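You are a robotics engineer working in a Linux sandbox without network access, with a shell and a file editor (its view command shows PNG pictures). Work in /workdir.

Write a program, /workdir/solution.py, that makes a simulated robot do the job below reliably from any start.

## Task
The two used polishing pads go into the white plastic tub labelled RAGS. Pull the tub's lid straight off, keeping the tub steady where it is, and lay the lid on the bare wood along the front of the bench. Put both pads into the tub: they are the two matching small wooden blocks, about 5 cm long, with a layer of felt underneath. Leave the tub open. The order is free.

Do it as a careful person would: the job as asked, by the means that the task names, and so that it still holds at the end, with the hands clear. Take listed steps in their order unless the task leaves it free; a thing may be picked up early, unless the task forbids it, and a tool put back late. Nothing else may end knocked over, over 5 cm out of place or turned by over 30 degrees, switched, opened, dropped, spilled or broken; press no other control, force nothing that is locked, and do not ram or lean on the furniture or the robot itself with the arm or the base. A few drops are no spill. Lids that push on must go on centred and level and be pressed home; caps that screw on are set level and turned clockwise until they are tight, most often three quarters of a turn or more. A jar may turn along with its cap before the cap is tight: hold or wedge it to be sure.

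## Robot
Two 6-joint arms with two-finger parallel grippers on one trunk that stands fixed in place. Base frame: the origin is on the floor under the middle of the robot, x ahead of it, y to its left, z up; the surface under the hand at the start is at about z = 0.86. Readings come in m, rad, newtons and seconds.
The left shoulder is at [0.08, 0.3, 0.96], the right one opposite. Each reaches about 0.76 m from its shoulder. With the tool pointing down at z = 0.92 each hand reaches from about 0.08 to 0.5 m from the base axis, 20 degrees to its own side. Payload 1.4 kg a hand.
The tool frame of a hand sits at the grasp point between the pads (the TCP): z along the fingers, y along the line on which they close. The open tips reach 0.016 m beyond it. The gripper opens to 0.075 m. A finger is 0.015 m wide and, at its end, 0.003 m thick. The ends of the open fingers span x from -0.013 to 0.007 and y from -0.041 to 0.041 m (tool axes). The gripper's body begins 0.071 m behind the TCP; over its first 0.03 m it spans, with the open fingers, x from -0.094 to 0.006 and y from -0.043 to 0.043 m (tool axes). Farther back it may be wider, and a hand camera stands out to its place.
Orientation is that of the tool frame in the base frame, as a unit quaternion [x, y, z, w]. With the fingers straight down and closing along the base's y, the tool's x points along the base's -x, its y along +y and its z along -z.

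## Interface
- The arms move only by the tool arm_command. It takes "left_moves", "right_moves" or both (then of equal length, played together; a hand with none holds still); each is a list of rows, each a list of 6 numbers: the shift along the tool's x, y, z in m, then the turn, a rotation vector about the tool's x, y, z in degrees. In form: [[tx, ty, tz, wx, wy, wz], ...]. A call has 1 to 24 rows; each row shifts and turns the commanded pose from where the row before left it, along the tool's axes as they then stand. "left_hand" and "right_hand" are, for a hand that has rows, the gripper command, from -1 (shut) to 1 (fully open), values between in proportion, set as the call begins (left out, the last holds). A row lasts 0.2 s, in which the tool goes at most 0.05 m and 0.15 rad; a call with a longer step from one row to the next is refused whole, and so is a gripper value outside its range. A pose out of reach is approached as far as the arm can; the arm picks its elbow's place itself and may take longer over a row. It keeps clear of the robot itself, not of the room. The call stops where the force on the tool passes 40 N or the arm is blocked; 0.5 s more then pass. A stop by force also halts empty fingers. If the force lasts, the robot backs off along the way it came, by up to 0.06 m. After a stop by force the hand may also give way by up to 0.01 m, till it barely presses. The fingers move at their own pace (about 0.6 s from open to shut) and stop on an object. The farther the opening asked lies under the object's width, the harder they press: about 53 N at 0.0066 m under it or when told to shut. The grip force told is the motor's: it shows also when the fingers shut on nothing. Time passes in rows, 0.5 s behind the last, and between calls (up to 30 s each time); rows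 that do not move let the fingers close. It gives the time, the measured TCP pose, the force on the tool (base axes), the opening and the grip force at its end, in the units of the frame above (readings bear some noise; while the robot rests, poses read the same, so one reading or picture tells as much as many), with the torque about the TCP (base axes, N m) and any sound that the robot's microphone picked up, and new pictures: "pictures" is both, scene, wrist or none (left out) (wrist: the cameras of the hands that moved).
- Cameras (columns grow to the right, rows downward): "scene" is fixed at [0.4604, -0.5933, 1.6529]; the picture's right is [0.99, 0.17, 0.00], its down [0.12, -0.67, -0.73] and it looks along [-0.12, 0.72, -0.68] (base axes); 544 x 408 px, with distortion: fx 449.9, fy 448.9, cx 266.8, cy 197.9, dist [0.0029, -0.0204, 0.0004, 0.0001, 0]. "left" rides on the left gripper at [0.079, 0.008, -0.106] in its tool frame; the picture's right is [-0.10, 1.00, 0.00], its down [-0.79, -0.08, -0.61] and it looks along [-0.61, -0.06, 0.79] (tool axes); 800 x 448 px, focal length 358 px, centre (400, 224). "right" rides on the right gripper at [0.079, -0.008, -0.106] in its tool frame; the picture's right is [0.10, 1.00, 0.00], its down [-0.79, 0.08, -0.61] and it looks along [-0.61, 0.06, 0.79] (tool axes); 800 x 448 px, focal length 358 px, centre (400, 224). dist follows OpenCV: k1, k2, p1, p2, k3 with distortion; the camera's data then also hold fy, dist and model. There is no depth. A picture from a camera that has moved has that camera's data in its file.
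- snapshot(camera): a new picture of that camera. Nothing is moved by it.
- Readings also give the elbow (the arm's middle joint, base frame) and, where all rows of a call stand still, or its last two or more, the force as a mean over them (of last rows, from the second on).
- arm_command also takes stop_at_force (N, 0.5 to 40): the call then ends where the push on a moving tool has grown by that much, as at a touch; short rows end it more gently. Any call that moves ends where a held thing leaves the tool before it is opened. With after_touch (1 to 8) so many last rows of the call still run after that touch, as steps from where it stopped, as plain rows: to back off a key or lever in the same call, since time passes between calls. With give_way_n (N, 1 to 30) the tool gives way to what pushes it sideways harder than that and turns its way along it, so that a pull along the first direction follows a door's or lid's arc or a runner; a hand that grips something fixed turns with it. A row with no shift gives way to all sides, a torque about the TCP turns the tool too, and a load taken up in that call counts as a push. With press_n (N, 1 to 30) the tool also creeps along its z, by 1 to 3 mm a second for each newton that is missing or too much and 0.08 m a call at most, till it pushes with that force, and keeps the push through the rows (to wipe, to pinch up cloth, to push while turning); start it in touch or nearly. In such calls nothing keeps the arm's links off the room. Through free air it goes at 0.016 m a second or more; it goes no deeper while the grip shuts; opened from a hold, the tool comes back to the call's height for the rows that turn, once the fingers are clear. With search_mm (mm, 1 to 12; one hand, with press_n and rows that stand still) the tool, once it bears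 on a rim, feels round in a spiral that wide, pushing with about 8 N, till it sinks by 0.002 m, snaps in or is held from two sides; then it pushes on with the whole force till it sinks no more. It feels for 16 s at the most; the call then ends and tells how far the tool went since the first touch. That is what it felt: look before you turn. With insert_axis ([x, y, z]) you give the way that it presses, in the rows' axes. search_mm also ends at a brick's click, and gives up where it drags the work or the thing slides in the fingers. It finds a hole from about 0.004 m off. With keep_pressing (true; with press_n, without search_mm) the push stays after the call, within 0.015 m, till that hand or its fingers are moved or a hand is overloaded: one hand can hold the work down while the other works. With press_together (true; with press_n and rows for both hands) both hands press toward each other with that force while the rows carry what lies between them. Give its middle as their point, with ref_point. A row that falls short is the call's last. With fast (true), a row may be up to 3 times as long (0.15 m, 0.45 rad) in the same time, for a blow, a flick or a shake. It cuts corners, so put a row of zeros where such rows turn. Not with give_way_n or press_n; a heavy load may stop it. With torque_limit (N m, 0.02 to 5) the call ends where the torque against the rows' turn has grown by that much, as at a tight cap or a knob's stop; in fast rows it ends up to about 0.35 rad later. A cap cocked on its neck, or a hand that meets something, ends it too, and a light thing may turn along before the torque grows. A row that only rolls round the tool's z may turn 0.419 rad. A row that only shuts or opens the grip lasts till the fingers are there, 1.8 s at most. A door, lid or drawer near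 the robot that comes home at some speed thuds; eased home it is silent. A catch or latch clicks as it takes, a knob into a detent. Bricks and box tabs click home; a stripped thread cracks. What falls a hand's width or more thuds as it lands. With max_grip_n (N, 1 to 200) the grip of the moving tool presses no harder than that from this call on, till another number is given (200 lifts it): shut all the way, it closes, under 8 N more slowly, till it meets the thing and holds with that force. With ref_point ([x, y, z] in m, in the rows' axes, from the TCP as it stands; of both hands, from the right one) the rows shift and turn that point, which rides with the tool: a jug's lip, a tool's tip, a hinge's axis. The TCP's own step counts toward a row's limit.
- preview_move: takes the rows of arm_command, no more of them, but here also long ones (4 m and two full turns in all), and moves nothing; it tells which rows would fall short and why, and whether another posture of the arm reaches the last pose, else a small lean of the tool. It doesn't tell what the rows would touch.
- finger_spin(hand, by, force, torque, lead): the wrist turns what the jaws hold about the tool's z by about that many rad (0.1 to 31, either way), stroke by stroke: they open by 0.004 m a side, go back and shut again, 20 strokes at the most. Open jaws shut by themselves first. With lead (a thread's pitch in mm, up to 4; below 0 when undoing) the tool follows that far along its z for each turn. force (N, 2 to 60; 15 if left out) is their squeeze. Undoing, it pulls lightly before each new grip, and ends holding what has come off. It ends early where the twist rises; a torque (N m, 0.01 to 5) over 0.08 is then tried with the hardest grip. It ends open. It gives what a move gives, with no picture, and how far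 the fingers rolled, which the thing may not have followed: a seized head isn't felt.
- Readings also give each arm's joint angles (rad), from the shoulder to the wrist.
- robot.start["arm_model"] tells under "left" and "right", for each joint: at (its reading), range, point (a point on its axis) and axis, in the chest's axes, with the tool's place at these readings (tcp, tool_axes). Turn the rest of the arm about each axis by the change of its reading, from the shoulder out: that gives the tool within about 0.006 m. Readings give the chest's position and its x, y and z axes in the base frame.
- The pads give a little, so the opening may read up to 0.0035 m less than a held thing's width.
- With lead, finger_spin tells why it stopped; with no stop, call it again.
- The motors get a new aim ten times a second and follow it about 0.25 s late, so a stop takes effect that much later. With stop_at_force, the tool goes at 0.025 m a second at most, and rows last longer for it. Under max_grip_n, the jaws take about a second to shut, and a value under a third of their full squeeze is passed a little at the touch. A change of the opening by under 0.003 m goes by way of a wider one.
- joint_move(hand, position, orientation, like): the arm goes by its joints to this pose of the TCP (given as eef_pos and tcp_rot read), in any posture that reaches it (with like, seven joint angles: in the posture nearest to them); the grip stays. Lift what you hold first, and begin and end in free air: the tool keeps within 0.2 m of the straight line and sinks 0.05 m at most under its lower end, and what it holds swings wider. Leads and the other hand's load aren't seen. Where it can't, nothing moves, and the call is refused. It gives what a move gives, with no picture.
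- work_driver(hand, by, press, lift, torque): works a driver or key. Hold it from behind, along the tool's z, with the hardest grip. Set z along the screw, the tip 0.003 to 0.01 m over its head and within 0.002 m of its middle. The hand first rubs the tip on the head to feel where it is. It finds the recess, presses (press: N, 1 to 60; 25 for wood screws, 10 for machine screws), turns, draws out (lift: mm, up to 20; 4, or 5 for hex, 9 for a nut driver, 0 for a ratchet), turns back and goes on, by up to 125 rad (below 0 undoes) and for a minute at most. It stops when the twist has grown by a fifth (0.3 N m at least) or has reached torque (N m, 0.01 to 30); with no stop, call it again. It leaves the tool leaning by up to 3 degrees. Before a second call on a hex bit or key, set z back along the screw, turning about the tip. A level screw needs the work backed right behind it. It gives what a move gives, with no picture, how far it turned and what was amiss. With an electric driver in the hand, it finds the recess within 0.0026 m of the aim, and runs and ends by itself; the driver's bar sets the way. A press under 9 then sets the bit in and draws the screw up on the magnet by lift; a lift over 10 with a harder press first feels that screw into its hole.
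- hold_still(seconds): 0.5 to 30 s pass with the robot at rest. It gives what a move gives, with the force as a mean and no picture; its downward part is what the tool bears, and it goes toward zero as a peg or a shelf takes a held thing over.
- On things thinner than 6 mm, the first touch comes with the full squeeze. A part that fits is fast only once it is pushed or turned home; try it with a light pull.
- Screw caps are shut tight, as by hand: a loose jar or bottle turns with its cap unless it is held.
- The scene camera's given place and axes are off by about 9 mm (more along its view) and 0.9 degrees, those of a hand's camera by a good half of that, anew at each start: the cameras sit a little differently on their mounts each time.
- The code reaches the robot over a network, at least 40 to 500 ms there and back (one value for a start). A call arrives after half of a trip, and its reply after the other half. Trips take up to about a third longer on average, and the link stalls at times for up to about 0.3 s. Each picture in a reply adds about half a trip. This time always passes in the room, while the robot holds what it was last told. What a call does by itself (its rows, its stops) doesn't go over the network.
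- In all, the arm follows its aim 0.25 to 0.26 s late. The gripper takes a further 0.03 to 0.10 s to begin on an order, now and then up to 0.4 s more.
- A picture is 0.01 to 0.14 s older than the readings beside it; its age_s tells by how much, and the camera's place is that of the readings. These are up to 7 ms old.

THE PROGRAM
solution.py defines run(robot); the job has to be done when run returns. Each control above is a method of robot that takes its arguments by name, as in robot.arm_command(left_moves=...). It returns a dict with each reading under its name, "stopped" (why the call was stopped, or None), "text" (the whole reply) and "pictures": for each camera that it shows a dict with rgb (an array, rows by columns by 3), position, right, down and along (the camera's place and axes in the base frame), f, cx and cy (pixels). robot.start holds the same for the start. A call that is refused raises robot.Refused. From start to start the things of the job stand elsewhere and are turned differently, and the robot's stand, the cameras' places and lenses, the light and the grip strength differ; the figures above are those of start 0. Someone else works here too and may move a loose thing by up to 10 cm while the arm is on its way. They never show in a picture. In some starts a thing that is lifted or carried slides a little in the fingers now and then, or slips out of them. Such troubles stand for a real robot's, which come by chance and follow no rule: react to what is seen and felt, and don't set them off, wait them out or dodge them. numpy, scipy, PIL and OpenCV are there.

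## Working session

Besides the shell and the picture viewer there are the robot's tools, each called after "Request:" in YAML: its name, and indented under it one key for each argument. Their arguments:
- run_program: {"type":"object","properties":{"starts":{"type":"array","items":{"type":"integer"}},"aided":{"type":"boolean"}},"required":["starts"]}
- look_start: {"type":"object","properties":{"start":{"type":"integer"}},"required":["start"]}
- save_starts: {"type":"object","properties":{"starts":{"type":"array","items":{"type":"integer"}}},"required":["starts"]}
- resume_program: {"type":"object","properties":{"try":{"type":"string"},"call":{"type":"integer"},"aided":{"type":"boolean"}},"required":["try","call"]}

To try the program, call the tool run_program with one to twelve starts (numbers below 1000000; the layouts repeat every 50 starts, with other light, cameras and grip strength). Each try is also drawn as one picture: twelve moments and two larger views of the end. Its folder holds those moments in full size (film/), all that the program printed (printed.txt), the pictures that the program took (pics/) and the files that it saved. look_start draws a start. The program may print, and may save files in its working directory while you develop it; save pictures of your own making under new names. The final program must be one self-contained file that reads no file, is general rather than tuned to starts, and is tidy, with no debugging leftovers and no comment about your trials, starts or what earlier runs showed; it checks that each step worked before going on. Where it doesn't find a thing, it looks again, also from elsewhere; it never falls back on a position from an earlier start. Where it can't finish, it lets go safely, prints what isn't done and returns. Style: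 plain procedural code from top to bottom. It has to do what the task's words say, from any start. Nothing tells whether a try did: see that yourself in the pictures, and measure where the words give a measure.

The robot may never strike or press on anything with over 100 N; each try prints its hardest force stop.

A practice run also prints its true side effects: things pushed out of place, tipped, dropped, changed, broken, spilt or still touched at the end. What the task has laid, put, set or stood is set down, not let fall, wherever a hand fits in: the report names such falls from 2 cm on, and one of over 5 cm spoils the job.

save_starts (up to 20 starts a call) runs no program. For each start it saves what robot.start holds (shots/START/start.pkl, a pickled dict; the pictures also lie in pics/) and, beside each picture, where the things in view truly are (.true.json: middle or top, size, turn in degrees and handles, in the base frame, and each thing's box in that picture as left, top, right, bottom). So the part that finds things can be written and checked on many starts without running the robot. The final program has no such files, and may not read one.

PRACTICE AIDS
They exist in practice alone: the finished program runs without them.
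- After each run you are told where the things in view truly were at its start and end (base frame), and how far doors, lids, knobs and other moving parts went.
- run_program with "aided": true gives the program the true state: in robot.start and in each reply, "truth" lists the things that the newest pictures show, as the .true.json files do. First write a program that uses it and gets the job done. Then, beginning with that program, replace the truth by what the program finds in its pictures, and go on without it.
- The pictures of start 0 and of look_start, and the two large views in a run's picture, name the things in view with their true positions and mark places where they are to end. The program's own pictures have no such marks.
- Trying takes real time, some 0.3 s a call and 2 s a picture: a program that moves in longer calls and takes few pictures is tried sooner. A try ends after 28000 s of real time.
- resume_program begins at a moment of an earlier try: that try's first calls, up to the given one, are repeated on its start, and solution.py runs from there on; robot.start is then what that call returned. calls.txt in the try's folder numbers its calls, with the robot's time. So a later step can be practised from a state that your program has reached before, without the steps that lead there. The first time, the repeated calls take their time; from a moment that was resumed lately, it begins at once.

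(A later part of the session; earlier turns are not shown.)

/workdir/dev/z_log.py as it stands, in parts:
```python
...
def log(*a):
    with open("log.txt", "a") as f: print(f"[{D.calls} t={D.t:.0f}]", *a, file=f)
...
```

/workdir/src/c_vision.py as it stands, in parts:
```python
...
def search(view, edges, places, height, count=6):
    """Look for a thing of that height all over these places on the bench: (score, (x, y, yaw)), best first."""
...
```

```bash
cd /workdir; cat src/c_vision.py src/e_looks.py
```

```text
# ---------------------------------------------------------------- pictures

YELLOW, WARM, BRIGHT = range(3)


def camera_pose(picture):
    axes = np.column_stack([picture["right"], picture["down"], picture["along"]])
    return np.array(picture["position"], float), Rotation.from_matrix(axes).as_matrix()


def project(view, points, camera=None):
    """The pixel positions of points, for the view's own camera pose or another."""
    t, R = camera or view.camera
    local = (points - t) @ R
    flat = local[..., :2] / np.maximum(local[..., 2:], 0.01)
    r2 = np.minimum((flat ** 2).sum(-1, keepdims=True), 1.5)
    return flat * (1 + view.lens[0] * r2 + view.lens[1] * r2 ** 2) * view.focal + view.centre


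def sample(image, pixels):
    """Bilinear image values at an array of pixel positions."""
    rows = np.asarray(pixels, np.float32).reshape(len(pixels), -1, 2)
    values = cv2.remap(image, rows, None, cv2.INTER_LINEAR, borderMode=cv2.BORDER_REPLICATE)
    return values.reshape(pixels.shape[:-1] + image.shape[2:])


def in_sight(view, pixels):
    """Which pixel positions lie in the picture and aren't covered by the robot."""
    size = np.array(view.hidden.shape[::-1])
    whole = np.clip(pixels, 0, size - 1).astype(int)
    return ((pixels > 2) & (pixels < size - 3)).all(-1) & (view.hidden[whole[..., 1], whole[..., 0]] == 0)


def make_view(picture):
    """A picture with its camera model, its colour gradients and the maps that tell wood from plastic."""
    rgb = cv2.GaussianBlur(picture["rgb"].astype(np.float32), (0, 0), 0.9)
    red, green, blue = np.moveaxis(np.log(rgb + 5), -1, 0)
    yellow = green - blue
    tone = np.dstack([np.log(rgb + 25), 1.2 * yellow * rgb[..., 1] / (rgb[..., 1] + 12)])
    return SimpleNamespace(
        camera=camera_pose(picture), lens=picture.get("dist", (0, 0)),
        focal=np.array([picture["f"], picture.get("fy", picture["f"])]),
        centre=np.array([picture["cx"], picture["cy"]]),
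        gx=cv2.Sobel(tone, cv2.CV_32F, 1, 0) / 8, gy=cv2.Sobel(tone, cv2.CV_32F, 0, 1) / 8,
        colour=np.dstack([yellow, red - blue, green]), hidden=np.zeros(yellow.shape, np.uint8))


def hide_robot(s, view, own_hand, depth):
    """Mark the pixels that are covered by parts of the robot nearer to the camera than depth."""
    t, R = view.camera
    for hand in SIDE:
        centres, radii = arm_spheres(hand, posture(s, hand), opening_of(s, hand), s.load[hand])
        distances = (centres - t) @ R[:, 2]
        pixels = np.clip(project(view, centres), -4000, 4000).astype(np.int32)
        doubt = 0.003 if hand == own_hand else 0.015
        if hand == own_hand or 0.05 < distances[0] < depth:
            for finger in (pixels[0:FINGER_POINTS:2], pixels[1:FINGER_POINTS:2]):
                hull = cv2.convexHull(finger.copy())
                cv2.fillConvexPoly(view.hidden, hull, 1)
                cv2.polylines(view.hidden, [hull], True, 1, int(2 * doubt * view.focal[0] / distances[0]))
        for pixel, radius, distance in zip(pixels, radii, distances):
            if radius and radius + 0.02 < distance < depth:
                cv2.circle(view.hidden, pixel.tolist(), int((radius + doubt) * view.focal[0] / distance), 1, -1)


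def hide_tub(view, tub):
    """Mark the pixels that are covered by the tub."""
    loops = [rounded_loop(LID_HALF + 0.004, 0.022, height)[0] for height in (0, TUB_HEIGHT + LID_THICKNESS)]
    pixels = np.clip(project(view, place(on_bench(tub), spin(2, tub[2]), np.vstack(loops))), -4000, 4000)
    cv2.fillConvexPoly(view.hidden, cv2.convexHull(pixels.astype(np.int32)), 1)


# ---------------------------------------------------------------- outlines of the things


def rounded_loop(half, corner, height, counts=(14, 9, 5)):
    """Points and outward normals round a level rounded rectangle."""
    points, normals = [], []
    for side in range(4):
        a, b = np.subtract(half, corner)[:: 1 - 2 * (side % 2)]
        arc = heading((np.arange(counts[2]) + 0.5) / counts[2] * np.pi / 2)
        along = 1 - (2 * np.arange(counts[side % 2]) + 1) / counts[side % 2]
        out = np.vstack([arc, np.tile([0, 1, 0], (len(along), 1))])
        core = np.vstack([np.tile([a, b, height], (len(arc), 1)), np.outer(along, [a, 0, 0]) + [0, b, height]])
        points.append((core + corner * out) @ spin(2, side * np.pi / 2).T)
        normals.append(out @ spin(2, side * np.pi / 2).T)
    return np.vstack(points), np.vstack(normals)


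def prism_edges(eye, loops, body, heights, counts=(14, 9, 5)):
    """Points and directions of the edges that an upright body shows to the eye.

    Each loop is (half sizes, corner radius, height, whether its far side shows from above).
    """
    edges = []
    for half, corner, height, on_top in loops:
        points, normals = rounded_loop(half, corner, height, counts)
        shows = (((eye - points) * normals).sum(1) > 0.01) | (on_top and eye[2] > height + 0.012)
        edges.append(np.hstack([points, np.cross(UP, normals)])[shows])
    points = rounded_loop(*body, 0, (1, 1, 30))[0]
    bearing = wrap(np.arctan2(*(points - eye)[:, 1::-1].T) - np.arctan2(-eye[1], -eye[0]))
    for flank in (bearing.argmin(), bearing.argmax()):
        edges.append(np.r_[points[flank], UP] + np.outer(heights, [0, 0, 1, 0, 0, 0]))
    edges = np.vstack(edges)
    return edges[:, :3], edges[:, 3:]


def tub_edges(eye, top):
    foot = [((0.0646, 0.0462), 0.0178, 0.0232, False), ((0.0622, 0.0452), 0.018, 0, False)]
    return prism_edges(eye, top + foot, ((0.0628, 0.0452), 0.012), np.linspace(0.03, 0.142, 20))


def shut_tub_edges(eye):
    return tub_edges(eye, [(LID_HALF, 0.022, TUB_HEIGHT + LID_THICKNESS, True), (LID_HALF, 0.022, TUB_HEIGHT, False)])


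def open_tub_edges(eye):
    return tub_edges(eye, [(TUB_HALF, 0.018, TUB_HEIGHT, True), (TUB_HALF - 0.003, 0.015, TUB_HEIGHT, True)])


def lid_edges(eye):
    return prism_edges(eye, [(LID_HALF, 0.022, LID_THICKNESS, True)], (LID_HALF, 0.022), [0.003])


def pad_edges(eye):
    half = PAD_SIZE[:2] / 2
    loops = [(half - 0.001, 0.003, PAD_SIZE[2] - 0.001, True), (half, 0.002, 0.005, False), (half, 0.002, 0, False)]
    return prism_edges(eye, loops, (half, 0.003), np.linspace(0.007, 0.024, 5), (9, 6, 1))


def finger_edges(opening):
    """Points and directions along the fingers' outline as their own camera sees it, in tool axes."""
    corners = np.array([[-0.0306, 0, -0.021], [-0.0165, 0, 0.0011], [-0.0042, 0, 0.0148], [0.0076, 0, 0.0157],
                        [0.0079, 0.0021, 0.0129], [0.0079, 0.0068, -0.0132], [0.0079, 0.016, -0.0355]])
    points, directions = [], []
    for side in (-1, 1):
        outline = (corners + [0, opening / 2, 0]) * [1, side, 1]
        for a, b, count in zip(outline, outline[1:], (8, 6, 4, 2, 7, 8)):
            points.append(a + np.outer((np.arange(count) + 0.5) / count, b - a))
            directions.append(np.tile((b - a) / length(b - a), (count, 1)))
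    return np.vstack(points), np.vstack(directions)


# ---------------------------------------------------------------- fitting outlines to pictures


def nudged(camera, step):
    """A camera pose after a step: a rotation vector, then a shift."""
    return camera[0] + step[3:], turn(step[:3]) @ camera[1]


def edge_pixels(view, points, directions, camera):
    """Where edges fall in the picture, and their normals there."""
    pixels = project(view, points, camera)
    along = project(view, points + 0.001 * directions, camera) - pixels
    return pixels, along[..., ::-1] * [-1, 1] / (length(along)[..., None] + 1e-9)


def edge_strength(gx, gy, nx, ny):
    """From 0 to 1: how clear an edge the gradients show across the normal."""
    across = np.maximum(length(gx * nx + gy * ny) - length(gx * ny - gy * nx), 0)
    return across / (across + 0.04)


def edge_profiles(view, pixels, normals, reach):
    """Offsets along the normals, up to reach pixels either way, and the edge strengths there."""
    offsets = np.arange(-reach, reach + 0.1, 0.5)
    line = pixels[:, None] + offsets[:, None] * normals[:, None]
    return offsets, edge_strength(sample(view.gx, line), sample(view.gy, line), *normals.T[..., None, None])


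def nearest_edges(view, pixels, normals, reach):
    """The offset along each normal to the likeliest edge, and how much it is worth."""
    offsets, strength = edge_profiles(view, pixels, normals, reach + 1)
    before, here, after = strength[:, :-2], strength[:, 1:-1], strength[:, 2:]
    worth = here * (here >= np.maximum(before, after)) * np.exp(-0.5 * (offsets[1:-1] / (0.6 * reach)) ** 2)
    peaks = offsets[1:-1] + 0.25 * np.clip((after - before) / np.maximum(2 * here - before - after, 1e-6), -1, 1)
    best = np.arange(len(pixels)), worth.argmax(1)
    return peaks[best], worth[best]


def edge_jacobian(view, points, normals, camera):
    """How far edges move along their normals as the camera turns and shifts."""
    here = project(view, points, camera)
    return np.column_stack([((project(view, points, nudged(camera, 1e-5 * step)) - here) * normals).sum(1) / 1e-5
                            for step in np.eye(6)])


def fit_camera(view, edges, camera, step, reaches, doubt):
    """Refine the step that takes a camera, given in a thing's axes, to where the thing's edges fit."""
    stiffness = np.diag(np.repeat(4 / np.square(doubt), 3))
    for reach in reaches:
        trial = nudged(camera, step)
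        points, directions = edges(trial[0])
        pixels, normals = edge_pixels(view, points, directions, trial)
        seen = in_sight(view, pixels)
        if seen.sum() < 20:
            return 0.0, step
        offsets, worth = nearest_edges(view, pixels[seen], normals[seen], reach)
        J = edge_jacobian(view, points[seen], normals[seen], trial)
        change = np.zeros(6)
        for _ in range(4):
            weighted = J.T * worth / (1 + ((offsets - J @ change) / (0.35 * reach)) ** 2)
            change = np.linalg.solve(weighted @ J + stiffness, weighted @ offsets - stiffness @ step)
        step = step + change
    return (worth * np.exp(-0.5 * (offsets - J @ change) ** 2)).sum() / (seen.sum() + 8), step


def edge_maps(view, grain):
    """Blurred edge strengths for eight directions; what the robot hides counts as faintly likely."""
    maps = []
    for angle in np.arange(8) * np.pi / 8:
        strength = edge_strength(view.gx, view.gy, np.float32(np.cos(angle)), np.float32(np.sin(angle)))
        strength = cv2.GaussianBlur(cv2.dilate(strength, np.ones((grain // 2 * 2 + 1,) * 2)), (0, 0), grain / 2)
        maps.append(np.pad(np.where(view.hidden, 0.15, strength)[1:-1, 1:-1], 1, constant_values=0.15))
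    return np.array(maps, np.float32)


def edge_votes(maps, pixels, normals):
    """The mean of the edge maps along outlines."""
    layers = np.round(np.arctan2(normals[..., 1], normals[..., 0]) * 8 / np.pi).astype(int) % 8
    pixels = np.clip(pixels + 0.5, 0, np.array(maps.shape[:0:-1]) - 1).astype(int)
    return maps[layers, pixels[..., 1], pixels[..., 0]].mean(-1)


def rough_fits(view, maps, edges, camera, reach, grain, rolls, shifts):
    """Try an outline all round its expected place, rolled and at other distances: (score, step) pairs."""
    points, directions = edges(camera[0])
    gaze = points.mean(0) - camera[0]
    angles = np.arange(-reach / length(gaze), reach / length(gaze), grain / view.focal[0])
    gaze /= length(gaze)
    sideways = np.cross(gaze, camera[1][:, 1])
    pans = np.array([sideways, np.cross(gaze, sideways)]) / length(sideways)
    grid = np.column_stack(combinations(angles, angles))
    fits = []
    for roll, shift in zip(*combinations(rolls, shifts)):
        step = np.r_[gaze * roll, gaze * shift]
        pixels, normals = edge_pixels(view, points, directions, nudged(camera, step))
        slopes = [(project(view, points, nudged(camera, step + np.r_[0.01 * pan, 0, 0, 0])) - pixels) / 0.01
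                  for pan in pans]
        scores = edge_votes(maps, pixels + np.tensordot(grid, slopes, 1), normals)
        fits += [(scores[i], step + np.r_[grid[i] @ pans, 0, 0, 0]) for i in np.argsort(-scores)[:2]]
    return fits


def camera_at(view, thing):
    """The view's camera in the axes of a thing that stands at (x, y, yaw)."""
    R = spin(2, thing[2])
    return (view.camera[0] - on_bench(thing)) @ R, R.T @ view.camera[1]


def standing_place(view, camera, height):
    """The (x, y, yaw) of a thing, from the camera in its axes: where its middle's ray meets that height."""
    R = view.camera[1] @ camera[1].T
    ray = R @ (height * UP - camera[0])
    middle = view.camera[0] + ray * (BENCH + height - view.camera[0][2]) / ray[2]
    return np.r_[middle[:2], np.arctan2(R[1, 0] - R[0, 1], R[0, 0] + R[1, 1])]


def outline_scores(view, maps, edges, places, yaw):
    """How well the edge maps bear out an outline at each of these places, which lie near each other."""
    points, directions = edges(camera_at(view, [*places.mean(0)[:2], yaw])[0])
    few = slice(None, None, len(points) // 30)
    points = places[:, None] + points[few] @ spin(2, yaw).T
    return edge_votes(maps, *edge_pixels(view, points, directions[few] @ spin(2, yaw).T, view.camera))


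def search(view, edges, places, height, count=6):
    """Look for a thing of that height all over these places on the bench: (score, (x, y, yaw)), best first."""
    maps = edge_maps(view, 4)
    distinct = maps - 0.6 * maps.mean(0)
    places = places[in_sight(view, project(view, places + height / 2 * UP))]
    places = places[np.argsort(places[:, 1])]
    if len(places) < 8:
        return []
    yaws = np.radians(np.arange(0, 180, 12))
    scores = np.vstack([np.column_stack([outline_scores(view, distinct, edges, part, yaw) for yaw in yaws])
                        for part in np.array_split(places, 8)])
    found = []
    for _ in range(count):
        i, j = np.unravel_index(scores.argmax(), scores.shape)
        if scores[i, j] < 0:
            break
        thing = np.r_[places[i, :2], yaws[j]]
        scores[length(places - places[i]) < 0.025] = -1
        fits = []
        for twist in (-0.15, 0, 0.15):
            camera = camera_at(view, thing + [0, 0, twist])
            step = max(rough_fits(view, maps, edges, camera, 0.012, 2, 0, [-0.02, 0, 0.02]), key=lambda fit: fit[0])[1]
            score, step = fit_camera(view, edges, camera, step, (4, 3, 2, 2), (0.06, 0.04))
            fits.append((score, standing_place(view, nudged(camera, step), height / 2)))
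        found.append(max(fits, key=lambda fit: fit[0]))
    return sorted(found, key=lambda fit: -fit[0])


def bench_grid(xs, ys):
    return np.column_stack(combinations(xs, ys, BENCH))


def find_strip(view):
    """The x of the middle of the bare wood between the bench's edge and the mat, or None."""
    xs = np.arange(0.2, 0.9, 0.005)
    pixels = project(view, bench_grid(xs, np.arange(-0.6, 0.35, 0.01))).reshape(len(xs), -1, 2)
    seen = in_sight(view, pixels)
    known = seen.sum(1) > 8
    if known.sum() < 40:
        return None
    warm = [np.quantile(row[ok], 0.75) for row, ok in zip(sample(view.colour, pixels)[known, :, WARM], seen[known])]
    warm = np.interp(xs, xs[known], warm)
    depth = round(STRIP_DEPTH / 0.005) + 2
    best = 0.2, None
    for i in range(6, len(xs) - depth - 6):
        wood, mat, floor = warm[i:i + depth], warm[i + depth + 1:i + depth + 6], warm[i - 6:i - 1]
        contrast = wood.mean() + 0.5 * wood[-5:].mean() - 1.2 * mat.mean() - 0.3 * floor.mean()
        if contrast > best[0]:
            best = contrast, xs[i] + STRIP_DEPTH / 2
    return best[1]


def wood_colour(s, view):
    """The median yellowness, warmth and brightness of the bare wood in a view."""
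    pixels = project(view, bench_grid(s.strip + np.linspace(-0.08, 0.08, 9), np.arange(-0.5, 0.4, 0.02)))
    seen = in_sight(view, pixels)
    return np.median(sample(view.colour, pixels)[seen] if seen.any() else view.colour.reshape(-1, 3), axis=0)


def lidlike(view, wood, places):
    """Which places show white plastic, there and all round."""
    points = places[:, None] + 0.025 * heading(np.arange(6) * np.pi / 3)
    colours = sample(view.colour, project(view, points))
    return ((colours[..., WARM] < 0.5 * wood[WARM]) & (colours[..., BRIGHT] > wood[BRIGHT] - 0.1)).mean(1) > 0.8


def padlike(view, wood, places):
    """Which places show a wooden top and, toward the camera, a wooden side that is darker or yellower."""
    toward = (view.camera[0] - places) * [1, 1, 0]
    toward /= length(toward)[:, None]
    points = places[:, None] + toward[:, None] * np.c_[[0, -0.008, 0.018]] + np.outer([0.027, 0.027, 0.015], UP)
    top, beyond, side = np.moveaxis(sample(view.colour, project(view, points)) - wood, 1, 0)
    wooden = np.min([top[:, WARM], beyond[:, WARM], side[:, WARM]], 0) > -0.3 * wood[WARM]
    return wooden & (side[:, YELLOW] + 0.5 * (top[:, BRIGHT] - side[:, BRIGHT]) > 0.1)


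def find_pads(s, view, places, least):
    """The pads that a view shows at these places on the bench, as (x, y, yaw), the likeliest first."""
    wood = wood_colour(s, view)
    pads = []
    for score, pad in search(view, pad_edges, places[padlike(view, wood, places)], PAD_SIZE[2]):
        on_mat = pad[0] > s.strip + STRIP_DEPTH / 2
        if score > least + 0.1 * on_mat and all(length((pad - other)[:2]) > 0.028 for other in pads):
            pads.append(pad)
    return pads


# ---------------------------------------------------------------- looking


def find_mount(s, hand):
    """The pose of a hand's camera in tool axes, from where it sees its own fingers."""
    view = make_view(s.robot.start["pictures"][hand])
    p, R = tool_pose(s, hand)
    camera = (view.camera[0] - p) @ R, R.T @ view.camera[1]
    points, directions = finger_edges(opening_of(s, hand))
    pixels, normals = edge_pixels(view, points, directions, camera)
    strength = cv2.GaussianBlur(edge_profiles(view, pixels, normals, 50)[1], (9, 1), 2)
    shifts = np.column_stack(combinations(*[np.linspace(-0.015, 0.015, 41)] * 3))
    offsets = shifts @ edge_jacobian(view, points, normals, camera)[:, 3:].T
    columns = np.clip(np.round(2 * (offsets + 50)), 0, strength.shape[1] - 1).astype(int)
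    step = np.r_[0, 0, 0, shifts[strength[np.arange(len(points)), columns].mean(1).argmax()]]
    step = fit_camera(view, lambda eye: (points, directions), camera, step, (4, 3, 2, 2), (0.028, 0.02))[1]
    return nudged(camera, step)


def hand_camera(s, hand, p, R):
    return p + R @ s.mount[hand][0], R @ s.mount[hand][1]


def take_view(s, camera, target=None):
    """A new view from a camera, with the parts of the robot marked that may cover the target."""
    view = make_view(listen(s, s.robot.snapshot(camera=camera))["pictures"][camera])
    if camera in SIDE:
        view.camera = hand_camera(s, camera, *tool_pose(s, camera))
    else:
        view.camera = view.camera[0] + s.scene_shift, view.camera[1]
    hide_robot(s, view, camera, 2 if target is None else (target - view.camera[0]) @ view.camera[1][:, 2])
    if camera in SIDE:
        view.camera = hand_camera(s, camera, *true_pose(s, camera))
    return view


def sight(s, hand, view, edges, guesses, reach=0.02, shifts=0):
    """The likeliest fit of an outline in a hand's view: its score and the tool's pose in the thing's axes."""
    eye, axes = s.mount[hand]
    maps = edge_maps(view, 3)
    fits = []
    for guess in guesses:
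        camera = camera_at(view, guess)
        rough = rough_fits(view, maps, edges, camera, reach, 3, [-0.08, -0.03, 0.03, 0.08], shifts)
        for _, step in sorted(rough, key=lambda fit: -fit[0])[:max(4, 12 // len(guesses))]:
            score, step = fit_camera(view, edges, camera, step, (7, 5, 4, 3, 2, 2), (0.07, 0.025))
            fits.append((score, nudged(camera, step)))
    expected = camera_at(view, np.mean(guesses, 0))[0]
    score, (t, R) = max(fits, key=lambda fit: fit[0] - length(fit[1][0] - expected))
    return score, (t - R @ axes.T @ eye, R @ axes.T)


def seen_place(s, hand, relative):
    """The (x, y, yaw) of a thing, from the tool's pose in its axes and the arm's readings."""
    p, R = tool_pose(s, hand)
    M = R @ relative[1].T
    yaw = np.arctan2(M[1, 0] - M[0, 1], M[0, 0] + M[1, 1])
    return np.r_[(p - spin(2, yaw) @ relative[0])[:2], yaw]


def note_error(s, hand, thing, relative):
    """Remember how far a hand truly is from its readings, given its pose in a thing's axes."""
    p, R = tool_pose(s, hand)
    s.error[hand] = on_bench(thing) + spin(2, thing[2]) @ relative[0] - p, spin(2, thing[2]) @ relative[1] @ R.T


def nearby(thing, span):
    offsets = np.linspace(-span, span, 2 * round(span / 0.018) + 1)
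    return thing + np.column_stack(combinations(offsets, offsets, 0))


def sight_tub(s, hands, edges, span):
    """Find the tub with the hands' cameras within span of where it is expected; returns how far off it was."""
    relatives = {}
    for hand in hands:
        view = take_view(s, hand, on_bench(s.tub, TUB_HEIGHT))
        score, relatives[hand] = sight(s, hand, view, edges, nearby(s.tub, span), 0.028)
        if score < TUB_SCORE:
            raise Setback(f"the {hand} camera does not show the tub where it was expected")
    offsets = np.array([seen_place(s, hand, relatives[hand]) for hand in hands]) - s.tub
    offsets[:, 2] = wrap(offsets[:, 2])
    if length(np.ptp(offsets[:, :2], axis=0)) > 0.05 or np.abs(offsets[:, 2]).max() > 0.25:
        raise Setback("the cameras disagree on where the tub stands")
    offset = offsets.mean(0) * [1, 1, 0] * (span > 0.02)
    s.tub = s.tub + offset
    for hand in hands:
        note_error(s, hand, s.tub, relatives[hand])
    return offset


def tub_came_along(s, hand):
    """Whether the camera of the hand that has lifted the lid shows the tub still right under it."""
    view = take_view(s, hand, on_bench(s.tub, TUB_HEIGHT))
    score, (p, _) = sight(s, hand, view, open_tub_edges, nearby(s.tub, 0.018), 0.028)
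    return score > TUB_SCORE and p[2] < TUB_HEIGHT + 0.012


def sight_pad(s, hand, pad, span):
    """Find a pad with a hand's camera within span of where it is expected; returns its (x, y, yaw)."""
    view = take_view(s, hand, on_bench(pad))
    guesses = [pad]
    if span:
        around = np.arange(-span, span, 0.003)
        guesses = find_pads(s, view, bench_grid(pad[0] + around, pad[1] + around), PAD_SCORE)[:1]
    if guesses:
        score, relative = sight(s, hand, view, pad_edges, guesses, 0.012, np.linspace(-0.03, 0.03, 7))
        if score > PAD_SCORE:
            pad = seen_place(s, hand, relative)
            note_error(s, hand, pad, relative)
            return pad
    raise Setback(f"the {hand} camera does not show the pad where it was expected")


def strip_grid(s, step):
    return bench_grid(s.strip + np.arange(-0.14, 0.17, step), np.arange(-0.7, 0.6, step))


def find_tub(s, view):
    """Note where a view shows the bare wood and the tub; tells whether it shows both."""
    s.strip = s.strip or find_strip(view)
    if s.strip is None:
        return False
    outlines = [shut_tub_edges] * (not s.lid_off) + [open_tub_edges] * s.lid_loose
    fits = [(*fit, edges) for edges in outlines for fit in search(view, edges, strip_grid(s, 0.01), TUB_HEIGHT, 8)]
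    fits = [fit for fit in fits if fit[0] > TUB_SCORE]
    if fits:
        _, tub, s.tub_edges = max(fits, key=lambda fit: fit[0])
        if s.tub is not None:
            tub[2] = s.tub[2] + wrap(tub[2] - s.tub[2], np.pi)
        s.tub = tub
        hide_tub(view, tub)
        s.views = [view]
    return bool(fits)


def find_lid(s, view):
    """Note where a view shows the lid lying on the bench, if it does."""
    if s.lid_loose and s.lid is None:
        places = strip_grid(s, 0.01)
        fits = search(view, lid_edges, places[lidlike(view, wood_colour(s, view), places)], LID_THICKNESS)
        if fits and fits[0][0] > LID_SCORE:
            s.lid, s.lid_off = fits[0][1], True


def overlook(s, hand, aside):
    """A view of the bare wood from a hand's camera, set right by the tub where that shows in it."""
    forget_error(s, hand)
    p = np.array([max((s.strip or 0) - 0.22, 0.24), aside, 1.08])
    travel(s, hand, p, attitude(0.5 * np.arctan2(aside - 0.3 * SIDE[hand], 0.3), 1.05), rest=2,
           openings={hand: BRACE_OPENING})
    view = take_view(s, hand)
    if s.tub is not None:
        score, relative = sight(s, hand, view, s.tub_edges, nearby(s.tub, 0.04), 0.06)
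        if score > TUB_SCORE:
            note_error(s, hand, s.tub, relative)
            view.camera = hand_camera(s, hand, *true_pose(s, hand))
            hide_tub(view, s.tub)
    return view


def overlooks(s):
    """Views of the bare wood from one place after the other, for as long as more are asked for."""
    for hand, asides in (("right", (-0.18, -0.34)), ("left", (0.12, 0.36))):
        if not len(s.load[hand]):
            for aside in asides:
                yield overlook(s, hand, aside)
            park(s, hand)


def look_for_tub(s):
    """Draw the empty hands back and find the tub, with the hands' cameras if the scene camera doesn't show it."""
    for hand in SIDE:
        back_off(s, hand)
    for hand in SIDE:
        if not len(s.load[hand]):
            park(s, hand)
    scene = take_view(s, "scene")
    if find_tub(s, scene):
        return
    if s.lid_loose and not s.lid_off:  # a lid that lies askew spoils the outline; the hands look before they touch
        hide_tub(scene, s.tub)
        s.views = [scene]
    elif not any(find_tub(s, view) for view in overlooks(s)):
        raise Setback("the tub is not to be seen")


def look_over_bench(s):
    """Note where the pads and the loose lid lie on the bench, from more places till all have been seen."""
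    first, pads = s.views[0], []
    find_lid(s, first)
    for view in chain(overlooks(s), [first]):
        places = strip_grid(s, 0.005)
        if view is not first:
            s.views.append(view)
            find_lid(s, view)
            places = places[length(places - view.camera[0]) < 0.6]
        for pad in find_pads(s, view, places, PAD_SCORE + 0.05):
            if all(length((pad - other)[:2]) > 0.04 for other in pads):
                pads.append(pad)
        s.pads = sorted(pads, key=lambda pad: missed_at(s, pad))
        if sum(missed_at(s, pad) < 2 for pad in pads) + s.stowed >= 2 and (s.lid is not None or not s.lid_loose):
            break


def missed_at(s, pad):
    """How often a pad has been sought in vain at this place."""
    return sum(length((pad - miss)[:2]) < 0.035 for miss in s.misses)
```

View /workdir/runs/063_start60/film.png

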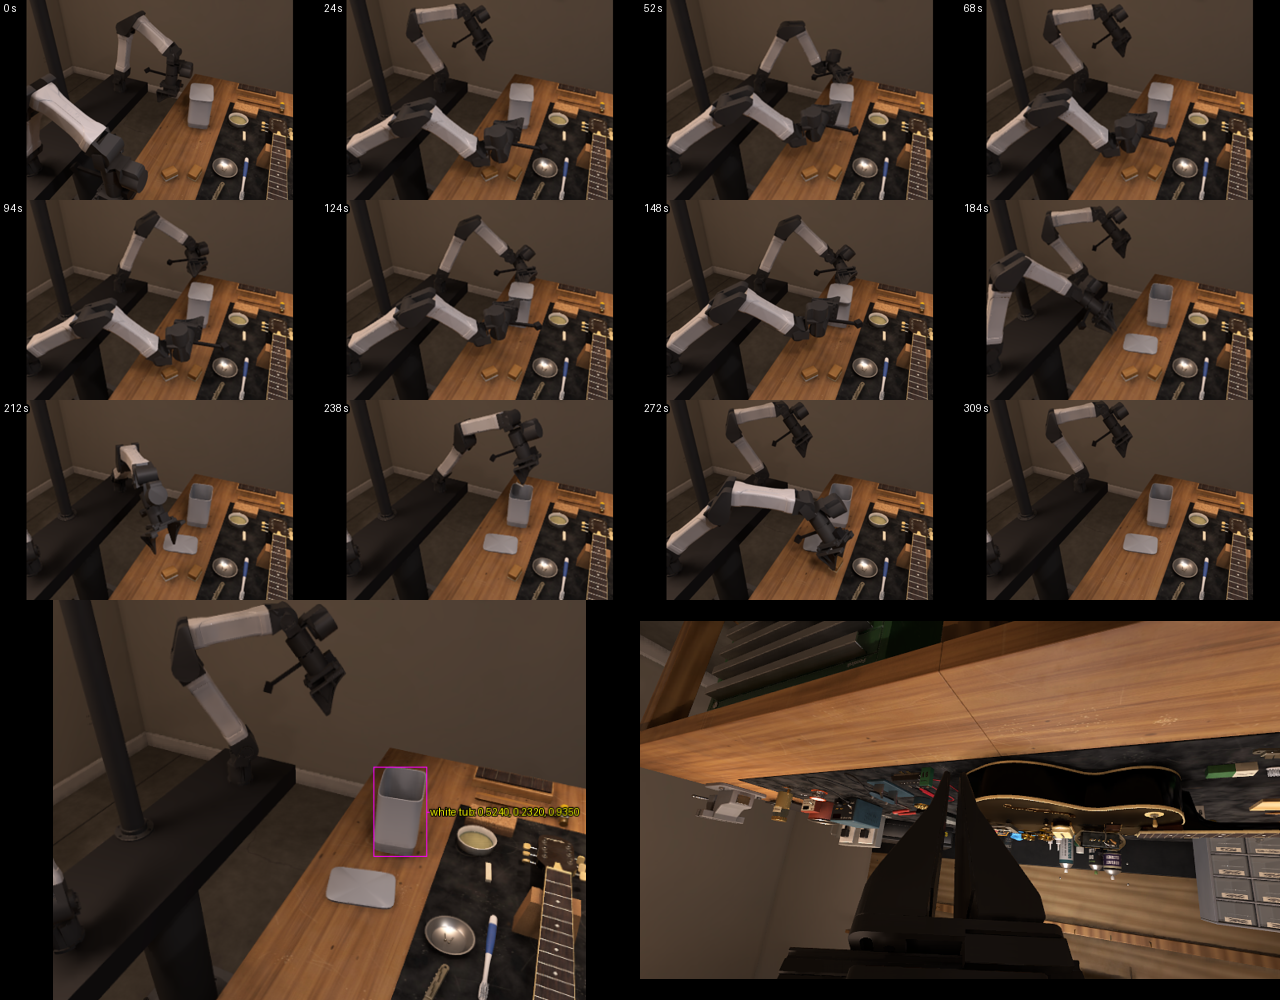

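```bash
cd /workdir; cat > dev/t58.py <<'EOF'
import glob,re,numpy as np
rows=[]
for f in sorted(glob.glob('runs/0[3-9]*/log.txt')):
    t=open(f).read()
    m=re.search(r'v02 search shut_tub_edges \[.*?\] \[\s*(\S+)\s+(\S+)\s+(\S+?)\s*\]',t)
    o=re.search(r'v03 sight right shut_tub_edges score (\S+) h \S+ at \[\s*(\S+)\s+(\S+)\s+\S+\s*\] vs truth \[\s*(\S+)\s+(\S+?)\s*\]',t)
    b=re.findall(r'v0[4-7] sight (\w+) shut_tub_edges score (\S+) h \S+ at \[\s*(\S+)\s+(\S+)\s+\S+\s*\] vs truth \[\s*(\S+)\s+(\S+?)\s*\]',t)
    if m and o:
        sc=np.array([float(m[1]),float(m[2])]); ov=np.array([float(o[2]),float(o[3])]); e=np.array([float(o[4]),float(o[5])])
        tr=ov-e/1000
        rows.append((f.split('/')[1].split('_')[1],(sc-tr)*1000,e,float(o[1])))
seen={}
for n,a,b,sc in rows: seen[n]=(a,b,sc)
for n,(a,b,sc) in seen.items(): print(n,np.round(a),round(np.hypot(*a)),np.round(b),round(np.hypot(*b)),sc)
EOF
python3 dev/t58.py; grep -l "tub has been moved\|show the tub\|disagree" runs/*/printed.txt; sed -n 1,60p src/a_geometry.py
```

```text
start14 [-15. -22.] 27 [-14.  21.] 25 0.58
start0 [-11. -16.] 19 [-2. -1.] 2 0.6
start1 [-1.  8.] 8 [-7. 14.] 16 0.53
start3 [-18.   1.] 18 [-4. 11.] 12 0.55
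start4 [-8. -3.] 9 [0. 7.] 7 0.53
start5 [ 13. -16.] 21 [14.  1.] 14 0.55
start7 [3. 0.] 3 [-1.  6.] 6 0.59
start12 [6. 9.] 11 [-14.  13.] 19 0.52
start13 [3. 5.] 6 [-16.  24.] 29 0.58
start16 [-1. 24.] 24 [ 9. -1.] 9 0.57
start17 [ 3. -9.] 9 [-15.  15.] 21 0.56
start18 [ 5. -4.] 6 [11. -9.] 14 0.5
start9 [-16.  11.] 19 [5. 2.] 5 0.51
start19 [ 7. 13.] 15 [-14.  31.] 34 0.52
start20 [-11.   7.] 13 [-10.  15.] 18 0.54
start21 [-5. -7.] 9 [-5. -1.] 5 0.49
start22 [-6.  2.] 6 [-12.  11.] 16 0.56
start23 [-7. -1.] 7 [  8. -14.] 16 0.52
start24 [6. 5.] 8 [10.  2.] 10 0.58
start25 [  2. -13.] 13 [ 5. -2.] 5 0.5
start26 [-22. -14.] 26 [-5.  5.] 7 0.52
start27 [-0. -9.] 9 [-4. 11.] 12 0.58
start28 [16. 21.] 26 [ 17. -10.] 20 0.6
start29 [-18.  -7.] 19 [-7.  4.] 8 0.51
start8 [ 6. -9.] 11 [3. 4.] 5 0.55
start50 [-15.   8.] 17 [-2. -1.] 2 0.59
start51 [11.  6.] 13 [-8. 14.] 16 0.54
start54 [11.  2.] 11 [-1.  8.] 8 0.53
start63 [ 16. -15.] 22 [-17.  23.] 29 0.56
start64 [-1. -8.] 8 [-14.  21.] 25 0.56
start65 [13. -8.] 15 [ 2. -8.] 8 0.51
start57 [-24.   9.] 26 [-1.  5.] 5 0.55
start107 [ 10. -11.] 15 [-2.  6.] 6 0.57
start52 [ 1. -1.] 1 [ 3. -2.] 4 0.57
start53 [ 14. -28.] 31 [-4.  9.] 10 0.54
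start56 [ 8. -6.] 10 [-2. 11.] 11 0.56
start55 [-9.  5.] 10 [14. -1.] 14 0.57
start58 [  1. -16.] 16 [4. 3.] 5 0.54
start59 [  6. -11.] 13 [ 4. -0.] 4 0.5
start60 [-12.   1.] 12 [-3. -1.] 3 0.54
start61 [  1. -14.] 14 [-3.  5.] 6 0.56
start62 [ 5. -7.] 9 [-16.  19.] 25 0.59
start74 [ 25. -40.] 47 [9. 3.] 9 0.55
start76 [3. 1.] 3 [-3.  6.] 7 0.55
runs/029_start10/printed.txt
runs/029_start6/printed.txt
runs/046_start5/printed.txt
runs/050_start19/printed.txt
runs/050_start24/printed.txt
runs/052_start29/printed.txt
runs/063_start74/printed.txt
"""Open the RAGS tub, lay its lid on the bare wood and put the two polishing pads into it.

The tub is wider than a gripper opens, so both hands steady it by pressing on opposite walls.
One of them eases the lid up from under its brim, takes it by its edge and lifts it off.
Things are found by fitting their outlines to pictures; the same fits tell where the soft arms truly are.
The state of the job is kept in one namespace, s. Lengths are in m, angles in rad and forces in N.
"""
from collections import namedtuple
from contextlib import suppress
from itertools import chain
from types import SimpleNamespace

import cv2
import numpy as np
from scipy.spatial.transform import Rotation

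UP = np.array([0.0, 0.0, 1.0])
BENCH = 0.86
STRIP_DEPTH = 0.24
NEAREST_STRIP = 0.44
TUB_HALF = np.array([0.064, 0.047])
TUB_HEIGHT = 0.15
RIM = BENCH + TUB_HEIGHT
LID_HALF = np.array([0.068, 0.050])
LID_THICKNESS = 0.007
PAD_SIZE = np.array([0.052, 0.032, 0.028])
TUB_SCORE = 0.38
LID_SCORE = 0.55
PAD_SCORE = 0.28

SIDE = {"left": 1, "right": -1}
OTHER = {"left": "right", "right": "left"}
FULL_OPENING = 0.075
EMPTY_OPENING = 0.0026
FULL_GRIP = 200
FINGER_POINTS = 28
TIP = np.array([0.002, 0.0, 0.0155])
WRIST_TO_TCP = np.array([0.044, 0.0, 0.1663])
LINKS = np.array([0.264, 0.2523, 0.074])
ELBOW_BEND = 0.2404
JOINT_LOW = np.array([-2.5, -1.536, ELBOW_BEND + 0.2, -1.536, -1.536, -2.06])
JOINT_HIGH = np.array([2.5, 2.06, 3.05, 1.536, 1.536, 2.06])
JOINT_STIFFNESS = np.array([80.0, 80.0, 80.0, 10.0, 10.0, 10.0])
JOINT_TORQUE = np.array([12.0, 12.0, 12.0, 1.9, 2.3, 2.0])


class Setback(Exception):
    """A step did not work out; the message says what was seen or felt."""


# ---------------------------------------------------------------- geometry


def spin(axis, angle):
    """Rotation matrices about a coordinate axis (0, 1 or 2) for an array of angles."""
    angle = np.asarray(angle, float)
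    i, j = (axis + 1) % 3, (axis + 2) % 3
    R = np.zeros(angle.shape + (3, 3))
    R[..., axis, axis] = 1
    R[..., i, i] = R[..., j, j] = np.cos(angle)
```

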